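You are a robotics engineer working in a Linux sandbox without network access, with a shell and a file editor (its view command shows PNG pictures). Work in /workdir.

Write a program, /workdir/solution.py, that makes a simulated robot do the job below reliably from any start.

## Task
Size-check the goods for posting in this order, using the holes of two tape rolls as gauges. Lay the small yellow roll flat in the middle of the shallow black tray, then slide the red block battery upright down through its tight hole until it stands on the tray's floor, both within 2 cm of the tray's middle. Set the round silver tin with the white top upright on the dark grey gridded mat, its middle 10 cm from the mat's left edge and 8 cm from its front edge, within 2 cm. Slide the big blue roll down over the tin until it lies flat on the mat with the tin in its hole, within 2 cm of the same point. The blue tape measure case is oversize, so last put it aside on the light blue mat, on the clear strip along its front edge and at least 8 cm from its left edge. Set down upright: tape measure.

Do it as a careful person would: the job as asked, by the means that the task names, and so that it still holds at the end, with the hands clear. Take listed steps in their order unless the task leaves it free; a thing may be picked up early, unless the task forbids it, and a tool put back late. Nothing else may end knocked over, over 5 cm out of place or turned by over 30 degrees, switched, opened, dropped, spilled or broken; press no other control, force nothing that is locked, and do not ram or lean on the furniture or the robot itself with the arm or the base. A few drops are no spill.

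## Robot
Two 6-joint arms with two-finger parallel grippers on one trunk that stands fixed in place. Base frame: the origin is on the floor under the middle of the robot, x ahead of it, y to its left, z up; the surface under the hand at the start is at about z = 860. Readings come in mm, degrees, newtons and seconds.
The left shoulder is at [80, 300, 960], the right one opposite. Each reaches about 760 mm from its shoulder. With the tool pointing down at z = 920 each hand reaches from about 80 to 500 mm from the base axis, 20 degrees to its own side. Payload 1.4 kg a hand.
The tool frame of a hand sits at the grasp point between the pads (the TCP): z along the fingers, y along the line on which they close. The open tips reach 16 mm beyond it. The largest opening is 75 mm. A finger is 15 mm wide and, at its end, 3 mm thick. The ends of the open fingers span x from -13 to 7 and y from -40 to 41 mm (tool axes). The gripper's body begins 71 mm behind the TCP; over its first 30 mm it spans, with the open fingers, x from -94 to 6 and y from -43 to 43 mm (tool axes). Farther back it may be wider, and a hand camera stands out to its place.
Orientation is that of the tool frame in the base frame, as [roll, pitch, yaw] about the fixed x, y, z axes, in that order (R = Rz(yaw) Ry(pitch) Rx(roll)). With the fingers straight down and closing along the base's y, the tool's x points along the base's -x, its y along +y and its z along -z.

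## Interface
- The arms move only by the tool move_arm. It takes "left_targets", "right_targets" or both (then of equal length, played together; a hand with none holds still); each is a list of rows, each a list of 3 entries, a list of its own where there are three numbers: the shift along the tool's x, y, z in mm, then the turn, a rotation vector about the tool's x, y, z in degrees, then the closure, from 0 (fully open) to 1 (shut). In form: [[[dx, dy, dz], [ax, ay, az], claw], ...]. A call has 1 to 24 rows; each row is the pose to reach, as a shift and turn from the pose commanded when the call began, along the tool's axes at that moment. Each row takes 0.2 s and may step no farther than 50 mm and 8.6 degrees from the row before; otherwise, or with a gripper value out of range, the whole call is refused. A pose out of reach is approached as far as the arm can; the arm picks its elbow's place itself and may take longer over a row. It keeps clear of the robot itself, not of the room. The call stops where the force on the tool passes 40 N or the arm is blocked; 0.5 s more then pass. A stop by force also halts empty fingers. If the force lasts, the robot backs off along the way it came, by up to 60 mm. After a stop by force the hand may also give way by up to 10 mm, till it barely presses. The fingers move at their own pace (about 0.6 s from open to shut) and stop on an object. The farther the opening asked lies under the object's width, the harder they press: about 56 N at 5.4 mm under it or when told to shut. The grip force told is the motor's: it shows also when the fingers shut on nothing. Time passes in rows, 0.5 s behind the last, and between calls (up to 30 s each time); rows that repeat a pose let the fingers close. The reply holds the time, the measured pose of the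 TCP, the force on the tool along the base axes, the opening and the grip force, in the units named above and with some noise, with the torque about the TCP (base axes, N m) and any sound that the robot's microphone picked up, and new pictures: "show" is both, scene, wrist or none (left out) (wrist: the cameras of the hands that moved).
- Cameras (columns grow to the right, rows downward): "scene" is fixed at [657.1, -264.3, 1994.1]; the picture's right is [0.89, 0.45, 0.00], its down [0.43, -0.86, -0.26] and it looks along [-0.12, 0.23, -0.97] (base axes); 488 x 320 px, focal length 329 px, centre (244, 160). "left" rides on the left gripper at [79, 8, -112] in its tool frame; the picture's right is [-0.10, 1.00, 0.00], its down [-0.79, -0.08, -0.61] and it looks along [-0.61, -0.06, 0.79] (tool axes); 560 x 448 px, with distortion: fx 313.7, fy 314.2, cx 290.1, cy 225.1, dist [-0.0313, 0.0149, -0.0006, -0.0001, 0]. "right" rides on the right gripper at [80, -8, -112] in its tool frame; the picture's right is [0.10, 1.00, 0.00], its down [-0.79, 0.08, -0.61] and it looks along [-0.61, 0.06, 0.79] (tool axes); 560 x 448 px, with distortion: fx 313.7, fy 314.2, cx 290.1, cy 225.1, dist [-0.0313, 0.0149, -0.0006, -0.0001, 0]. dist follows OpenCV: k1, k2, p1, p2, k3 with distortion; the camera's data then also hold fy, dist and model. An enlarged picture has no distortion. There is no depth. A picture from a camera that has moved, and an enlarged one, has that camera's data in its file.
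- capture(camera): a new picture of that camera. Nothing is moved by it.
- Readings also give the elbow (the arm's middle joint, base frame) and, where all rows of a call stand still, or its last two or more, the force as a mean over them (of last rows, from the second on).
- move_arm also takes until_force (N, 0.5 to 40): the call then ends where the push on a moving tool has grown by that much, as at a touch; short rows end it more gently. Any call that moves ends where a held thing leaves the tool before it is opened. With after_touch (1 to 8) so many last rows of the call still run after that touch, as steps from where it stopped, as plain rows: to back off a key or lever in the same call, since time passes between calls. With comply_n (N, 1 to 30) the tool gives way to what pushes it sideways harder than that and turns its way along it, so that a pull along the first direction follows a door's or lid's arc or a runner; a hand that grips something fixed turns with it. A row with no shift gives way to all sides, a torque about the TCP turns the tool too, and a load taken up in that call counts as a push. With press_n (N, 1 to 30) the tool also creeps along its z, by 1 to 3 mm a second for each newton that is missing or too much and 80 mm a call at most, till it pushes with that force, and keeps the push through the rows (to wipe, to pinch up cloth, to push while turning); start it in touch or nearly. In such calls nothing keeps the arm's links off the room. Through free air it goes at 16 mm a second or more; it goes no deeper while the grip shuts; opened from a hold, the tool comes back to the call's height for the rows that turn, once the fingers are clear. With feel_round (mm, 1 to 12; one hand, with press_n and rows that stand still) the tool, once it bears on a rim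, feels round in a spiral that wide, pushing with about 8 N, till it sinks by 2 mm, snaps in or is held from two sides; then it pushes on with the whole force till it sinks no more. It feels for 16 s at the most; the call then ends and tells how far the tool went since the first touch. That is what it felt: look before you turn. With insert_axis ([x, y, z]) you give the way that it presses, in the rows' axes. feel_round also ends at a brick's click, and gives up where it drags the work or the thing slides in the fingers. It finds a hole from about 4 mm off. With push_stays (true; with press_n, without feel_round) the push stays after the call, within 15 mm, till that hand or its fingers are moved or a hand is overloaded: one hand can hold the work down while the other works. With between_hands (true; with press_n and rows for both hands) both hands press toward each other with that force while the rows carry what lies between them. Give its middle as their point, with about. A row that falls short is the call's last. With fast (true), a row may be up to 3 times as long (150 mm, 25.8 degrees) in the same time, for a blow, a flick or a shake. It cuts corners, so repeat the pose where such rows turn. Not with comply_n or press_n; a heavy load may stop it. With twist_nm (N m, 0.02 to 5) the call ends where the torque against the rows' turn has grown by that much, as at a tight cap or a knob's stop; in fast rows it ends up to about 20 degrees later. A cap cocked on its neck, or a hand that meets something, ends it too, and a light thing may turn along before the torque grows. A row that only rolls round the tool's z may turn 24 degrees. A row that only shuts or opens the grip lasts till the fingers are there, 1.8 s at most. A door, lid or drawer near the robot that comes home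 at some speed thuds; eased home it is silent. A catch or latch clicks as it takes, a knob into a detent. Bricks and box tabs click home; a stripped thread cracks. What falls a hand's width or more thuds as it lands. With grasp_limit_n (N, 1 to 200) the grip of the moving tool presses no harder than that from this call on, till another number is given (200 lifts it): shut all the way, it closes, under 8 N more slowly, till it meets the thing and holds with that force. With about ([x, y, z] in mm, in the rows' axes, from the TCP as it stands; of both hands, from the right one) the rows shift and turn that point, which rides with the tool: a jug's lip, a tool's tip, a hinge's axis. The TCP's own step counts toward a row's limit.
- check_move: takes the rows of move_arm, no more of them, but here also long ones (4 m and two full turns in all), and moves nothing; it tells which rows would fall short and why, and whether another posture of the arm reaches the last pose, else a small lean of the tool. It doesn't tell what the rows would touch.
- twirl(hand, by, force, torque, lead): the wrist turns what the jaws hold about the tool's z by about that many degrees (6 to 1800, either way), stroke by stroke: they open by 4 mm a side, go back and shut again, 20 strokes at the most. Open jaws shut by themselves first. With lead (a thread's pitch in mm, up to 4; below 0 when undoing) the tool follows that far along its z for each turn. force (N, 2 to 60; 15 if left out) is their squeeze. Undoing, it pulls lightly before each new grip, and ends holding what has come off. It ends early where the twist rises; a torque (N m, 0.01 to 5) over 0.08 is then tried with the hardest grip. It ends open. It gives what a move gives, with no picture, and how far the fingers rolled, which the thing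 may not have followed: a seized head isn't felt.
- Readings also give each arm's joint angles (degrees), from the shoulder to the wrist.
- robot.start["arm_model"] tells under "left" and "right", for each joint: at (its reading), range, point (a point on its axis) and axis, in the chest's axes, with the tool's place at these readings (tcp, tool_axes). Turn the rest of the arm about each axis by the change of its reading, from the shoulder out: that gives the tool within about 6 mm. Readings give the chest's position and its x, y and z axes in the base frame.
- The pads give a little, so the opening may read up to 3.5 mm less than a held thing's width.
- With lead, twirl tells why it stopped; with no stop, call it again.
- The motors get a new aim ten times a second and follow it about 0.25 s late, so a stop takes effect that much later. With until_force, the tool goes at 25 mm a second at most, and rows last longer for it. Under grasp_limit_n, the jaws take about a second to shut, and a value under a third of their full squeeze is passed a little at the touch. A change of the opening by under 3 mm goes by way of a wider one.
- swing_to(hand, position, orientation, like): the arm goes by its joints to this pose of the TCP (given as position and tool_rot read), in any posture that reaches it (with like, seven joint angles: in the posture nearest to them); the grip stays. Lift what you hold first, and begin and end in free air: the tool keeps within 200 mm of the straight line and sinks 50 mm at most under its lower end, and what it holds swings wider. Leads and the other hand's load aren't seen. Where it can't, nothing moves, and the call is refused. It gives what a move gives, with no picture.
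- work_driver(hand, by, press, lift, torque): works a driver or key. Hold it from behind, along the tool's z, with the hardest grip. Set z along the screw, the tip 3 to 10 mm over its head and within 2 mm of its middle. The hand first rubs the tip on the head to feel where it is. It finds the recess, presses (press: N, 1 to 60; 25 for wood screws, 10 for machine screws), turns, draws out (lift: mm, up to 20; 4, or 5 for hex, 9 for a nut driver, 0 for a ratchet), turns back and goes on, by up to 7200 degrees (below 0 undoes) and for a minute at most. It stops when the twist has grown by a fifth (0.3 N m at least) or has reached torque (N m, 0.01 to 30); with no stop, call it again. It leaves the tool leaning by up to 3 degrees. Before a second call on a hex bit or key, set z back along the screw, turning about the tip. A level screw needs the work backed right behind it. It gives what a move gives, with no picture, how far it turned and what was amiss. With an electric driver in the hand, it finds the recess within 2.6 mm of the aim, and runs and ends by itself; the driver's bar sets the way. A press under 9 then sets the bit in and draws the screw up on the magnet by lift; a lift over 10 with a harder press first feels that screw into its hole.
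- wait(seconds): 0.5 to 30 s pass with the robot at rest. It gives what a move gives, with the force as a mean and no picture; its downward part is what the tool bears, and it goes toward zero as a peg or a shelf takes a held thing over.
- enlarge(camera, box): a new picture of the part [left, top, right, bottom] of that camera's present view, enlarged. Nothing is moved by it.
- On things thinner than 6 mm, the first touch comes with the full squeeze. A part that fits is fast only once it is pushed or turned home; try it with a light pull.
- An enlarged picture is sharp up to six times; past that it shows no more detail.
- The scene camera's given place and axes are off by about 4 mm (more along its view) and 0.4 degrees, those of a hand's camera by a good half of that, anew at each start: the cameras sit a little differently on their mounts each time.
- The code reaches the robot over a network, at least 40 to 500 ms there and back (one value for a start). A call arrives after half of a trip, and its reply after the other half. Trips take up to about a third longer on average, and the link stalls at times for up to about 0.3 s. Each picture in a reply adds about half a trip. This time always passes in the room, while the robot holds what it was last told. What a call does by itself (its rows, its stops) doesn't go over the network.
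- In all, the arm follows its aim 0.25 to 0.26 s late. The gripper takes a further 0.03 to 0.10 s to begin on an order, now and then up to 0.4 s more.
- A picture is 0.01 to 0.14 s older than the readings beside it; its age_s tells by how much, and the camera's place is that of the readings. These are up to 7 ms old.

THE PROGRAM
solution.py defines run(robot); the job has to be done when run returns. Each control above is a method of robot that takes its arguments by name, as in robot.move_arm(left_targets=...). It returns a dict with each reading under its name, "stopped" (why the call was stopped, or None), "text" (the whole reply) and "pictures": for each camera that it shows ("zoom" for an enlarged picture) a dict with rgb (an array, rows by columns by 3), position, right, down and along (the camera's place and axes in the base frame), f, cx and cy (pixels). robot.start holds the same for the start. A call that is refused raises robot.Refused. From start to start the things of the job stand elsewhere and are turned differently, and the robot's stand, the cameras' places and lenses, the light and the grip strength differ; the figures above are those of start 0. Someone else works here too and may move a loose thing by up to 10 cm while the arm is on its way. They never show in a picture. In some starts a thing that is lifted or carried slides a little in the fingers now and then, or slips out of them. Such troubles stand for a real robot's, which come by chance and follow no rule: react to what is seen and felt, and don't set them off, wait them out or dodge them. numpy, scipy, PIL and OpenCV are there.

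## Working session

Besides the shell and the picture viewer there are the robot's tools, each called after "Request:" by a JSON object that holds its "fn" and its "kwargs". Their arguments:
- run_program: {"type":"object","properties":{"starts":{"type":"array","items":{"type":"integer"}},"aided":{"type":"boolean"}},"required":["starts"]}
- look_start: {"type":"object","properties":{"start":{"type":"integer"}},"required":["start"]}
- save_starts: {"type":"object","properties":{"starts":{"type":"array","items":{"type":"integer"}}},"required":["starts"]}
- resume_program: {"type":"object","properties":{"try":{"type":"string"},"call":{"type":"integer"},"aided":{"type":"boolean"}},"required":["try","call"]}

Start 0 reads:
clock: 0.0
left_position: [394.1, 298.5, 886.9]
left_tool_rot: [180.0, -0.7, 179.4]
left_contact_force: [-1.0, -0.2, 0.0]
left_moment: [0.04, 0.06, 0.0]
left_width: 75.0
left_grip_force: 0.0
left_joint angles: [0.3, 26.7, 0.0, 93.0, 61.1, 90.0, -0.3]
left_elbow: [199.7, 296.8, 1193.3]
right_position: [397.7, -300.9, 885.3]
right_tool_rot: [179.6, 0.3, -179.9]
right_contact_force: [-0.9, 0.5, 0.8]
right_moment: [0.01, -0.01, 0.03]
right_width: 75.1
right_grip_force: 0.0
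right_joint angles: [-0.2, 26.7, 0.0, 93.3, 59.8, 89.6, -0.3]
right_elbow: [199.8, -298.3, 1193.9]
chest position: [-0.1, 0.1, 960.1]
chest axes: [[1.0, 0.0, 0.0], [0.0, 1.0, 0.0], [0.0, 0.0, 1.0]]
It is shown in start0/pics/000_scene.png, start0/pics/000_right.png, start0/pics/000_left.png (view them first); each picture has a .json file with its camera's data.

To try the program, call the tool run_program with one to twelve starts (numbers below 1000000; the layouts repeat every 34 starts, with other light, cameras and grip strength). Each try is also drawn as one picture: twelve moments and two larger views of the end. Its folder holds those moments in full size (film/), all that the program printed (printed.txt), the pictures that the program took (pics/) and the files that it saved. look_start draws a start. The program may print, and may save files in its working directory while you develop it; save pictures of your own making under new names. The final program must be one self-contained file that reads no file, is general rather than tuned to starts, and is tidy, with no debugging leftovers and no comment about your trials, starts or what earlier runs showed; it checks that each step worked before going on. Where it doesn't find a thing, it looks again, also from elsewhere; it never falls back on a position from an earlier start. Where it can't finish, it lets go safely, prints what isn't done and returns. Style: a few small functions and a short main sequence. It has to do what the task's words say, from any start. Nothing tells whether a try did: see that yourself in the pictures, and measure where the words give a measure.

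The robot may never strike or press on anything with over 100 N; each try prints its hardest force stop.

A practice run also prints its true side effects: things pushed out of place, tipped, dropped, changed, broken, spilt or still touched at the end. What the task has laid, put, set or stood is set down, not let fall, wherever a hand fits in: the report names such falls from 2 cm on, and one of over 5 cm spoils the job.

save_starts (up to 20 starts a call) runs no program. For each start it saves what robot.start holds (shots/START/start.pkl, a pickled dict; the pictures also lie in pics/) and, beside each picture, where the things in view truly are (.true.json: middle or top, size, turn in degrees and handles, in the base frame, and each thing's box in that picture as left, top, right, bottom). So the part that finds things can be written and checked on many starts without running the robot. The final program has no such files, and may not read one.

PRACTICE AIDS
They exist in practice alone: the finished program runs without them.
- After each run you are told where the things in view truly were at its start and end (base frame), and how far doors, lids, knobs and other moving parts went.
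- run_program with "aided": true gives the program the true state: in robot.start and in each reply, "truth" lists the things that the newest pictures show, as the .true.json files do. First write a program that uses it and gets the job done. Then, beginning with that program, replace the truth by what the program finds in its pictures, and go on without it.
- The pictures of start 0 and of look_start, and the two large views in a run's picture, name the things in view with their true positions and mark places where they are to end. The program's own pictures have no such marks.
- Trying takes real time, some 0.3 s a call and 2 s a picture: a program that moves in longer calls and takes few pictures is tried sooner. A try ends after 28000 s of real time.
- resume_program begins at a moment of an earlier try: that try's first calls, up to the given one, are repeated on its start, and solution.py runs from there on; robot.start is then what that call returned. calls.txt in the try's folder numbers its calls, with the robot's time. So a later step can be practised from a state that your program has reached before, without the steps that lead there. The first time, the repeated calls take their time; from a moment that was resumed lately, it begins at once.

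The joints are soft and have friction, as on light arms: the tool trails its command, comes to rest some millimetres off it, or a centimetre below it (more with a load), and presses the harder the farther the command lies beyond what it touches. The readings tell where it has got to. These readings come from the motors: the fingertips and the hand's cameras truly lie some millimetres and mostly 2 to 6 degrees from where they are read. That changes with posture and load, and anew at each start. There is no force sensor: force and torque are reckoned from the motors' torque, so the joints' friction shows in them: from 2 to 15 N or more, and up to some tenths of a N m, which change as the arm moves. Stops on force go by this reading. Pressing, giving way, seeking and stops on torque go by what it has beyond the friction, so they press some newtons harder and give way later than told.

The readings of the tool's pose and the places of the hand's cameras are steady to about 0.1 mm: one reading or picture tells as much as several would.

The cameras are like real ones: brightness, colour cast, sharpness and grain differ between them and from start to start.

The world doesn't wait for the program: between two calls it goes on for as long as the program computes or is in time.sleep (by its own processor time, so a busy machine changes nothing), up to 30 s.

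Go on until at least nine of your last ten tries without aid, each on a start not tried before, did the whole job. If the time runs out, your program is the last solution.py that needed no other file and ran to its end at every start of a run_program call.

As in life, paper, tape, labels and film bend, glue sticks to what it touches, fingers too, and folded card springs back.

```bash
cd /workdir; ls -laR . | head -50; cat start0/pics/*.json; nproc; free -g; python3 -c "import cv2, scipy, numpy; print(cv2.__version__, scipy.__version__, numpy.__version__)"
```

```text
.:
total 16
drwxr-xr-x  4 agent agent 4096 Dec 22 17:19 .
drwxr-xr-x 22 root  root  4096 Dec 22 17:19 ..
drwxr-xr-x  2 agent agent 4096 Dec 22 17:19 pics
drwxr-xr-x  3 agent agent 4096 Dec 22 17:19 start0

./pics:
total 8
drwxr-xr-x 2 agent agent 4096 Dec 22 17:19 .
drwxr-xr-x 4 agent agent 4096 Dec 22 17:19 ..

./start0:
total 12
drwxr-xr-x 3 agent agent 4096 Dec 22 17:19 .
drwxr-xr-x 4 agent agent 4096 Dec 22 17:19 ..
drwxr-xr-x 2 agent agent 4096 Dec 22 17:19 pics

./start0/pics:
total 852
drwxr-xr-x 2 agent agent   4096 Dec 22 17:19 .
drwxr-xr-x 3 agent agent   4096 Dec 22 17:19 ..
-rw-r--r-- 1 agent agent    277 Jan  1  1970 000_left.json
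-rw-r--r-- 1 agent agent 293828 Jan  1  1970 000_left.png
-rw-r--r-- 1 agent agent    275 Jan  1  1970 000_right.json
-rw-r--r-- 1 agent agent 287677 Jan  1  1970 000_right.png
-rw-r--r-- 1 agent agent    196 Jan  1  1970 000_scene.json
-rw-r--r-- 1 agent agent 263095 Jan  1  1970 000_scene.png
{"position": [315.8, 307.5, 999.6], "right": [0.1091, 0.9941, -0.0013], "down": [0.7938, -0.0864, 0.6021], "along": [0.5985, -0.0667, -0.7984], "f": 313.7, "cx": 290.1, "cy": 225.1, "fy": 314.2, "dist": [-0.0313, 0.0149, -0.0006, -0.0001, 0], "model": "radial", "age_s": 0.041}{"position": [317.5, -309.4, 996.4], "right": [-0.0988, 0.9951, 0.0054], "down": [0.7839, 0.0745, 0.6164], "along": [0.6129, 0.0652, -0.7874], "f": 313.7, "cx": 290.1, "cy": 225.1, "fy": 314.2, "dist": [-0.0313, 0.0149, -0.0006, -0.0001, 0], "model": "radial", "age_s": 0.03}{"position": [657.1, -264.3, 1994.1], "right": [0.8939, 0.4482, 0.0], "down": [0.4326, -0.8629, -0.2614], "along": [-0.1172, 0.2337, -0.9652], "f": 329.1, "cx": 244.0, "cy": 160.0, "age_s": 0.095}2
               total        used        free      shared  buff/cache   available
Mem:               3           0           3           0           0           3
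Swap:              0           0           0
4.12.0 1.16.1 2.3.5
```

View /workdir/start0/pics/000_scene.png

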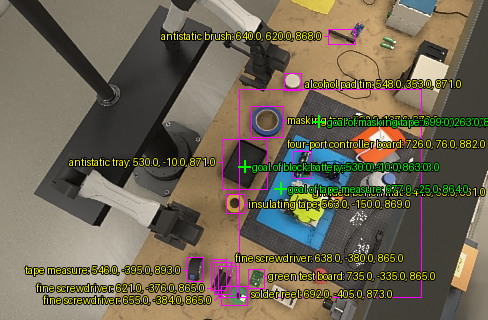

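View /workdir/start0/pics/000_right.png

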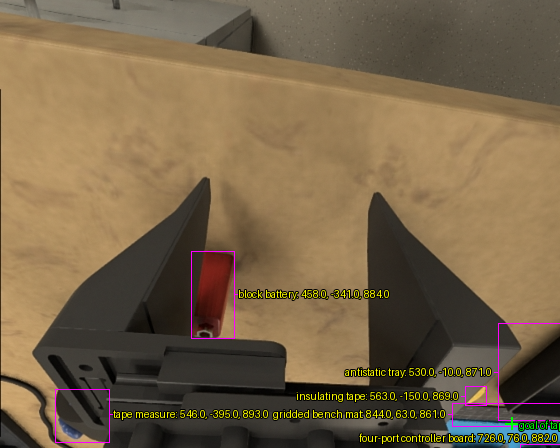

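View /workdir/start0/pics/000_left.png

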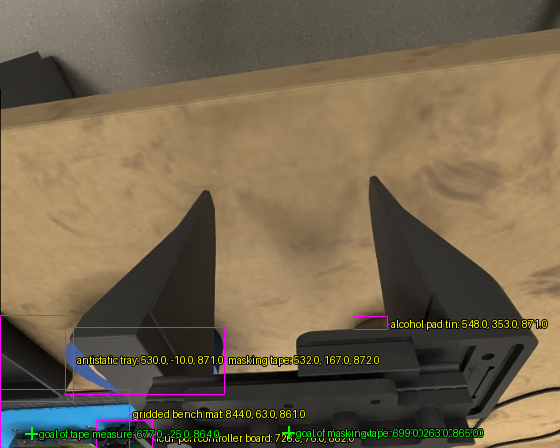

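Request:
{"fn": "save_starts", "kwargs": {"starts": [0,1,2,3,4,5,6,7,8,9,10,11,12,13,14,15,16,17,18,19]}}

```text
shots/0: start.pkl, pics/000_scene.true.json, pics/000_right.true.json, pics/000_left.true.json
shots/1: start.pkl, pics/000_scene.true.json, pics/000_right.true.json, pics/000_left.true.json
shots/2: start.pkl, pics/000_scene.true.json, pics/000_right.true.json, pics/000_left.true.json
shots/3: start.pkl, pics/000_scene.true.json, pics/000_right.true.json, pics/000_left.true.json
shots/4: start.pkl, pics/000_scene.true.json, pics/000_right.true.json, pics/000_left.true.json
shots/5: start.pkl, pics/000_scene.true.json, pics/000_right.true.json, pics/000_left.true.json
shots/6: start.pkl, pics/000_scene.true.json, pics/000_right.true.json, pics/000_left.true.json
shots/7: start.pkl, pics/000_scene.true.json, pics/000_right.true.json, pics/000_left.true.json
shots/8: start.pkl, pics/000_scene.true.json, pics/000_right.true.json, pics/000_left.true.json
shots/9: start.pkl, pics/000_scene.true.json, pics/000_right.true.json, pics/000_left.true.json
start 10: the simulator could not run this start; take another
shots/11: start.pkl, pics/000_scene.true.json, pics/000_right.true.json, pics/000_left.true.json
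shots/12: start.pkl, pics/000_scene.true.json, pics/000_right.true.json, pics/000_left.true.json
start 13: the simulator could not run this start; take another
shots/14: start.pkl, pics/000_scene.true.json, pics/000_right.true.json, pics/000_left.true.json
shots/15: start.pkl, pics/000_scene.true.json, pics/000_right.true.json, pics/000_left.true.json
shots/16: start.pkl, pics/000_scene.true.json, pics/000_right.true.json, pics/000_left.true.json
shots/17: start.pkl, pics/000_scene.true.json, pics/000_right.true.json, pics/000_left.true.json
shots/18: start.pkl, pics/000_scene.true.json, pics/000_right.true.json, pics/000_left.true.json
shots/19: start.pkl, pics/000_scene.true.json, pics/000_right.true.json, pics/000_left.true.json
```

Request:
{"fn": "save_starts", "kwargs": {"starts": [20,21,22,23,24,25]}}

```text
shots/20: start.pkl, pics/000_scene.true.json, pics/000_right.true.json, pics/000_left.true.json
shots/21: start.pkl, pics/000_scene.true.json, pics/000_right.true.json, pics/000_left.true.json
shots/22: start.pkl, pics/000_scene.true.json, pics/000_right.true.json, pics/000_left.true.json
shots/23: start.pkl, pics/000_scene.true.json, pics/000_right.true.json, pics/000_left.true.json
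shots/24: start.pkl, pics/000_scene.true.json, pics/000_right.true.json, pics/000_left.true.json
shots/25: start.pkl, pics/000_scene.true.json, pics/000_right.true.json, pics/000_left.true.json
```

```bash
cd /workdir; ls -R shots/0; cat shots/0/pics/000_scene.true.json; echo; cat shots/0/pics/000_right.true.json; python3 -c "
import pickle,pprint
d=pickle.load(open('shots/0/start.pkl','rb'))
for k,v in d.items():
    if k=='pictures':
        for c,p in v.items(): print(c,{a:(b.shape if a=='rgb' else b) for a,b in p.items()})
    else: print(k, v)
"
```

```text
shots/0:
pics
start.pkl

shots/0/pics:
000_left.json
000_left.png
000_left.true.json
000_right.json
000_right.png
000_right.true.json
000_scene.json
000_scene.png
000_scene.true.json
{"time_s": 0.0, "things": [{"name": "insulating tape", "centre": [563.0, -150.0, 869.0], "size": [62.0, 62.0, 19.0], "yaw": -162.0, "tilt": 0, "foot_top_z": [860.0, 879.0], "box": [226, 194, 244, 213]}, {"name": "antistatic tray", "top": [530.0, -10.0, 863.0], "size": [142.0, 102.0], "yaw": -90.0}, {"name": "block battery", "centre": [458.0, -341.0, 884.0], "size": [26.0, 18.0, 48.0], "yaw": 90.0, "tilt": 0, "foot_top_z": [860.0, 908.0]}, {"name": "alcohol pad tin", "centre": [548.0, 353.0, 871.0], "size": [60.0, 58.0, 23.0], "yaw": 97.0, "tilt": 0, "foot_top_z": [860.0, 883.0], "box": [284, 73, 301, 90]}, {"name": "gridded bench mat", "centre": [844.0, 63.0, 861.0], "size": [600.0, 450.0, 2.0], "yaw": -90.0, "tilt": 0, "foot_top_z": [860.0, 862.0], "box": [239, 89, 421, 297]}, {"name": "masking tape", "centre": [532.0, 167.0, 872.0], "size": [112.0, 112.0, 25.0], "yaw": 135.0, "tilt": 0, "foot_top_z": [860.0, 885.0], "box": [251, 106, 283, 137]}, {"name": "tape measure", "centre": [546.0, -395.0, 893.0], "size": [72.0, 32.0, 67.0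], "yaw": -71.0, "tilt": 1, "foot_top_z": [860.0, 927.0], "box": [187, 257, 203, 281]}, {"name": "blue mat front", "top": [677.0, -25.0, 864.0], "size": [250.0, 52.0], "yaw": -90.0}, {"name": "fine screwdriver", "centre": [621.0, -376.0, 865.0], "size": [108.0, 10.0, 10.0], "yaw": 92.0, "tilt": 0, "foot_top_z": [860.0, 870.0], "box": [211, 259, 226, 290]}, {"name": "fine screwdriver", "centre": [638.0, -380.0, 865.0], "size": [108.0, 10.0, 10.0], "yaw": 90.0, "tilt": 0, "foot_top_z": [860.0, 870.0], "box": [214, 262, 231, 294]}, {"name": "fine screwdriver", "centre": [655.0, -384.0, 865.0], "size": [108.0, 10.0, 10.0], "yaw": 88.0, "tilt": 0, "foot_top_z": [860.0, 870.0], "box": [218, 266, 236, 297]}, {"name": "antistatic tray", "centre": [530.0, -10.0, 871.0], "size": [150.0, 110.0, 22.0], "yaw": -90.0, "tilt": 0, "foot_top_z": [860.0, 882.0], "box": [222, 139, 267, 189]}, {"name": "solder reel", "centre": [692.0, -405.0, 873.0], "size": [54.0, 79.0, 26.0], "yaw": -90.0, "tilt": 0, "foot_top_z": [860.0, 886.0], "box": [221, 286, 247, 305]}, {"name": "green test board", "centre": [735.0, -335.0, 865.0], "size": [50.0, 36.0, 10.0], "yaw": -86.0, "tilt": 0, "foot_top_z": [860.0, 870.0], "box": [248, 269, 264, 288]}, {"name": "four-port controller board", "centre": [726.0, 76.0, 882.0], "size": [103.0, 65.0, 37.0], "yaw": -90.0, "tilt": 0, "foot_top_z": [864.0, 901.0], "box": [293, 151, 311, 178]}, {"name": "antistatic brush", "centre": [640.0, 620.0, 868.0], "size": [110.0, 12.0, 17.0], "yaw": 0.0, "tilt": 0, "foot_top_z": [860.0, 877.0], "box": [328, 29, 355, 44]}]}
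{"time_s": 0.0, "things": [{"name": "insulating tape", "centre": [563.0, -150.0, 869.0], "size": [62.0, 62.0, 19.0], "yaw": -162.0, "tilt": 0, "foot_top_z": [860.0, 879.0], "box": [465, 386, 486, 405]}, {"name": "antistatic tray", "top": [530.0, -10.0, 863.0], "size": [142.0, 102.0], "yaw": -90.0}, {"name": "block battery", "centre": [458.0, -341.0, 884.0], "size": [26.0, 18.0, 48.0], "yaw": 90.0, "tilt": 0, "foot_top_z": [860.0, 908.0], "box": [191, 251, 234, 338]}, {"name": "alcohol pad tin", "centre": [548.0, 353.0, 871.0], "size": [60.0, 58.0, 23.0], "yaw": 97.0, "tilt": 0, "foot_top_z": [860.0, 883.0]}, {"name": "gridded bench mat", "centre": [844.0, 63.0, 861.0], "size": [600.0, 450.0, 2.0], "yaw": -90.0, "tilt": 0, "foot_top_z": [860.0, 862.0], "box": [452, 403, 580, 426]}, {"name": "masking tape", "centre": [532.0, 167.0, 872.0], "size": [112.0, 112.0, 25.0], "yaw": 135.0, "tilt": 0, "foot_top_z": [860.0, 885.0]}, {"name": "tape measure", "centre": [546.0, -395.0, 893.0], "size": [72.0, 32.0, 67.0], "yaw": -71.0, "tilt": 1, "foot_top_z": [860.0, 927.0], "box": [55, 389, 109, 442]}, {"name": "blue mat front", "top": [677.0, -25.0, 864.0], "size": [250.0, 52.0], "yaw": -90.0}, {"name": "fine screwdriver", "centre": [621.0, -376.0, 865.0], "size": [108.0, 10.0, 10.0], "yaw": 92.0, "tilt": 0, "foot_top_z": [860.0, 870.0]}, {"name": "fine screwdriver", "centre": [638.0, -380.0, 865.0], "size": [108.0, 10.0, 10.0], "yaw": 90.0, "tilt": 0, "foot_top_z": [860.0, 870.0]}, {"name": "fine screwdriver", "centre": [655.0, -384.0, 865.0], "size": [108.0, 10.0, 10.0], "yaw": 88.0, "tilt": 0, "foot_top_z": [860.0, 870.0]}, {"name": "antistatic tray", "centre": [530.0, -10.0, 871.0], "size": [150.0, 110.0, 22.0], "yaw": -90.0, "tilt": 0, "foot_top_z": [860.0, 882.0], "box": [498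, 323, 580, 420]}, {"name": "solder reel", "centre": [692.0, -405.0, 873.0], "size": [54.0, 79.0, 26.0], "yaw": -90.0, "tilt": 0, "foot_top_z": [860.0, 886.0]}, {"name": "green test board", "centre": [735.0, -335.0, 865.0], "size": [50.0, 36.0, 10.0], "yaw": -86.0, "tilt": 0, "foot_top_z": [860.0, 870.0]}, {"name": "four-port controller board", "centre": [726.0, 76.0, 882.0], "size": [103.0, 65.0, 37.0], "yaw": -90.0, "tilt": 0, "foot_top_z": [864.0, 901.0], "box": [520, 444, 580, 456]}, {"name": "antistatic brush", "centre": [640.0, 620.0, 868.0], "size": [110.0, 12.0, 17.0], "yaw": 0.0, "tilt": 0, "foot_top_z": [860.0, 877.0]}]}stopped None
text clock: 0.0
left_position: [394.1, 298.5, 886.9]
left_tool_rot: [180.0, -0.7, 179.4]
left_contact_force: [-1.0, -0.2, 0.0]
left_moment: [0.04, 0.06, 0.0]
left_width: 75.0
left_grip_force: 0.0
left_joint angles: [0.3, 26.7, 0.0, 93.0, 61.1, 90.0, -0.3]
left_elbow: [199.7, 296.8, 1193.3]
right_position: [397.7, -300.9, 885.3]
right_tool_rot: [179.6, 0.3, -179.9]
right_contact_force: [-0.9, 0.5, 0.8]
right_moment: [0.01, -0.01, 0.03]
right_width: 75.1
right_grip_force: 0.0
right_joint angles: [-0.2, 26.7, 0.0, 93.3, 59.8, 89.6, -0.3]
right_elbow: [199.8, -298.3, 1193.9]
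chest position: [-0.1, 0.1, 960.1]
chest axes: [[1.0, 0.0, 0.0], [0.0, 1.0, 0.0], [0.0, 0.0, 1.0]]
clock 0.0
left_position [394.1, 298.5, 886.9]
left_tool_rot [180.0, -0.7, 179.4]
left_contact_force [-1.0, -0.2, 0.0]
left_moment [0.04, 0.06, 0.0]
left_width 75.0
left_grip_force 0.0
left_joint angles [0.3, 26.7, 0.0, 93.0, 61.1, 90.0, -0.3]
left_elbow [199.7, 296.8, 1193.3]
right_position [397.7, -300.9, 885.3]
right_tool_rot [179.6, 0.3, -179.9]
right_contact_force [-0.9, 0.5, 0.8]
right_moment [0.01, -0.01, 0.03]
right_width 75.1
right_grip_force 0.0
right_joint angles [-0.2, 26.7, 0.0, 93.3, 59.8, 89.6, -0.3]
right_elbow [199.8, -298.3, 1193.9]
chest position [-0.1, 0.1, 960.1]
chest axes [[1.0, 0.0, 0.0], [0.0, 1.0, 0.0], [0.0, 0.0, 1.0]]
scene {'position': array([ 657.1, -264.3, 1994.1]), 'right': array([0.8939, 0.4482, 0.    ]), 'down': array([ 0.4326, -0.8629, -0.2614]), 'along': array([-0.1172,  0.2337, -0.9652]), 'f': 329.1, 'cx': 244.0, 'cy': 160.0, 'age_s': 0.095, 'rgb': (320, 488, 3)}
right {'position': array([ 317.5, -309.4,  996.4]), 'right': array([-0.0988,  0.9951,  0.0054]), 'down': array([0.7839, 0.0745, 0.6164]), 'along': array([ 0.6129,  0.0652, -0.7874]), 'f': 313.7, 'cx': 290.1, 'cy': 225.1, 'fy': 314.2, 'dist': array([-0.0313,  0.0149, -0.0006, -0.0001,  0.    ]), 'model': 'radial', 'age_s': 0.03, 'rgb': (448, 560, 3)}
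left {'position': array([315.8, 307.5, 999.6]), 'right': array([ 0.1091,  0.9941, -0.0013]), 'down': array([ 0.7938, -0.0864,  0.6021]), 'along': array([ 0.5985, -0.0667, -0.7984]), 'f': 313.7, 'cx': 290.1, 'cy': 225.1, 'fy': 314.2, 'dist': array([-0.0313,  0.0149, -0.0006, -0.0001,  0.    ]), 'model': 'radial', 'age_s': 0.041, 'rgb': (448, 560, 3)}
arm_model {'left': {'at': [0.31, 26.7, 0.0, 92.97, 61.07, 90.04, -0.34], 'range': [[-148.0, 173.0], [-88.0, 118.0], [0.0, 0.0], [2.0, 175.0], [-88.0, 88.0], [2.0, 178.0], [-118.0, 118.0]], 'point': [[60.0, 300.0, -40.9], [80.0, 299.9, 0.0], [80.0, 299.9, 0.0], [198.6, 299.2, 235.9], [441.2, 297.9, 166.7], [479.7, 297.7, 92.2], [439.8, 298.0, 57.4]], 'axis': [[0.0, 0.0, -1.0], [0.0054, 1.0, 0.0], [0.0, 0.0, 0.0], [0.0054, 1.0, 0.0], [0.0054, 1.0, 0.0], [0.9999, -0.0054, -0.013], [0.013, -0.0009, 0.9999]], 'slides': [False, False, False, False, False, False, False], 'tcp': [394.1, 298.6, -73.0], 'tool_axes': [[-0.9999, 0.0113, 0.013], [0.0113, 0.9999, 0.0007], [-0.013, 0.0009, -0.9999]]}, 'right': {'at': [-0.24, 26.66, 0.0, 93.27, 59.79, 89.62, -0.33], 'range': [[-148.0, 173.0], [-88.0, 118.0], [0.0, 0.0], [2.0, 175.0], [-88.0, 88.0], [2.0, 178.0], [-118.0, 118.0]], 'point': [[60.0, -300.0, -40.9], [80.0, -300.1, 0.0], [80.0, -300.1, 0.0], [198.5, -300.6, 235.9], [440.7, -301.6, 165.7], [480.6, -301.8, 91.9], [441.2, -301.4, 56.4]], 'axis': [[0.0, 0.0, 1.0], [0.0042, 1.0, 0.0], [0.0, 0.0, 0.0], [0.0042, 1.0, 0.0], [0.0042, 1.0, 0.0], [-1.0, 0.0042, -0.0048], [0.0049, 0.0065, -1.0]], 'slides': [False, False, False, False, False, False, False], 'tcp': [397.9, -300.6, -74.8], 'tool_axes': [[-1.0, -0.0015, -0.0049], [-0.0016, 1.0, 0.0065], [0.0049, 0.0065, -1.0]]}}
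```

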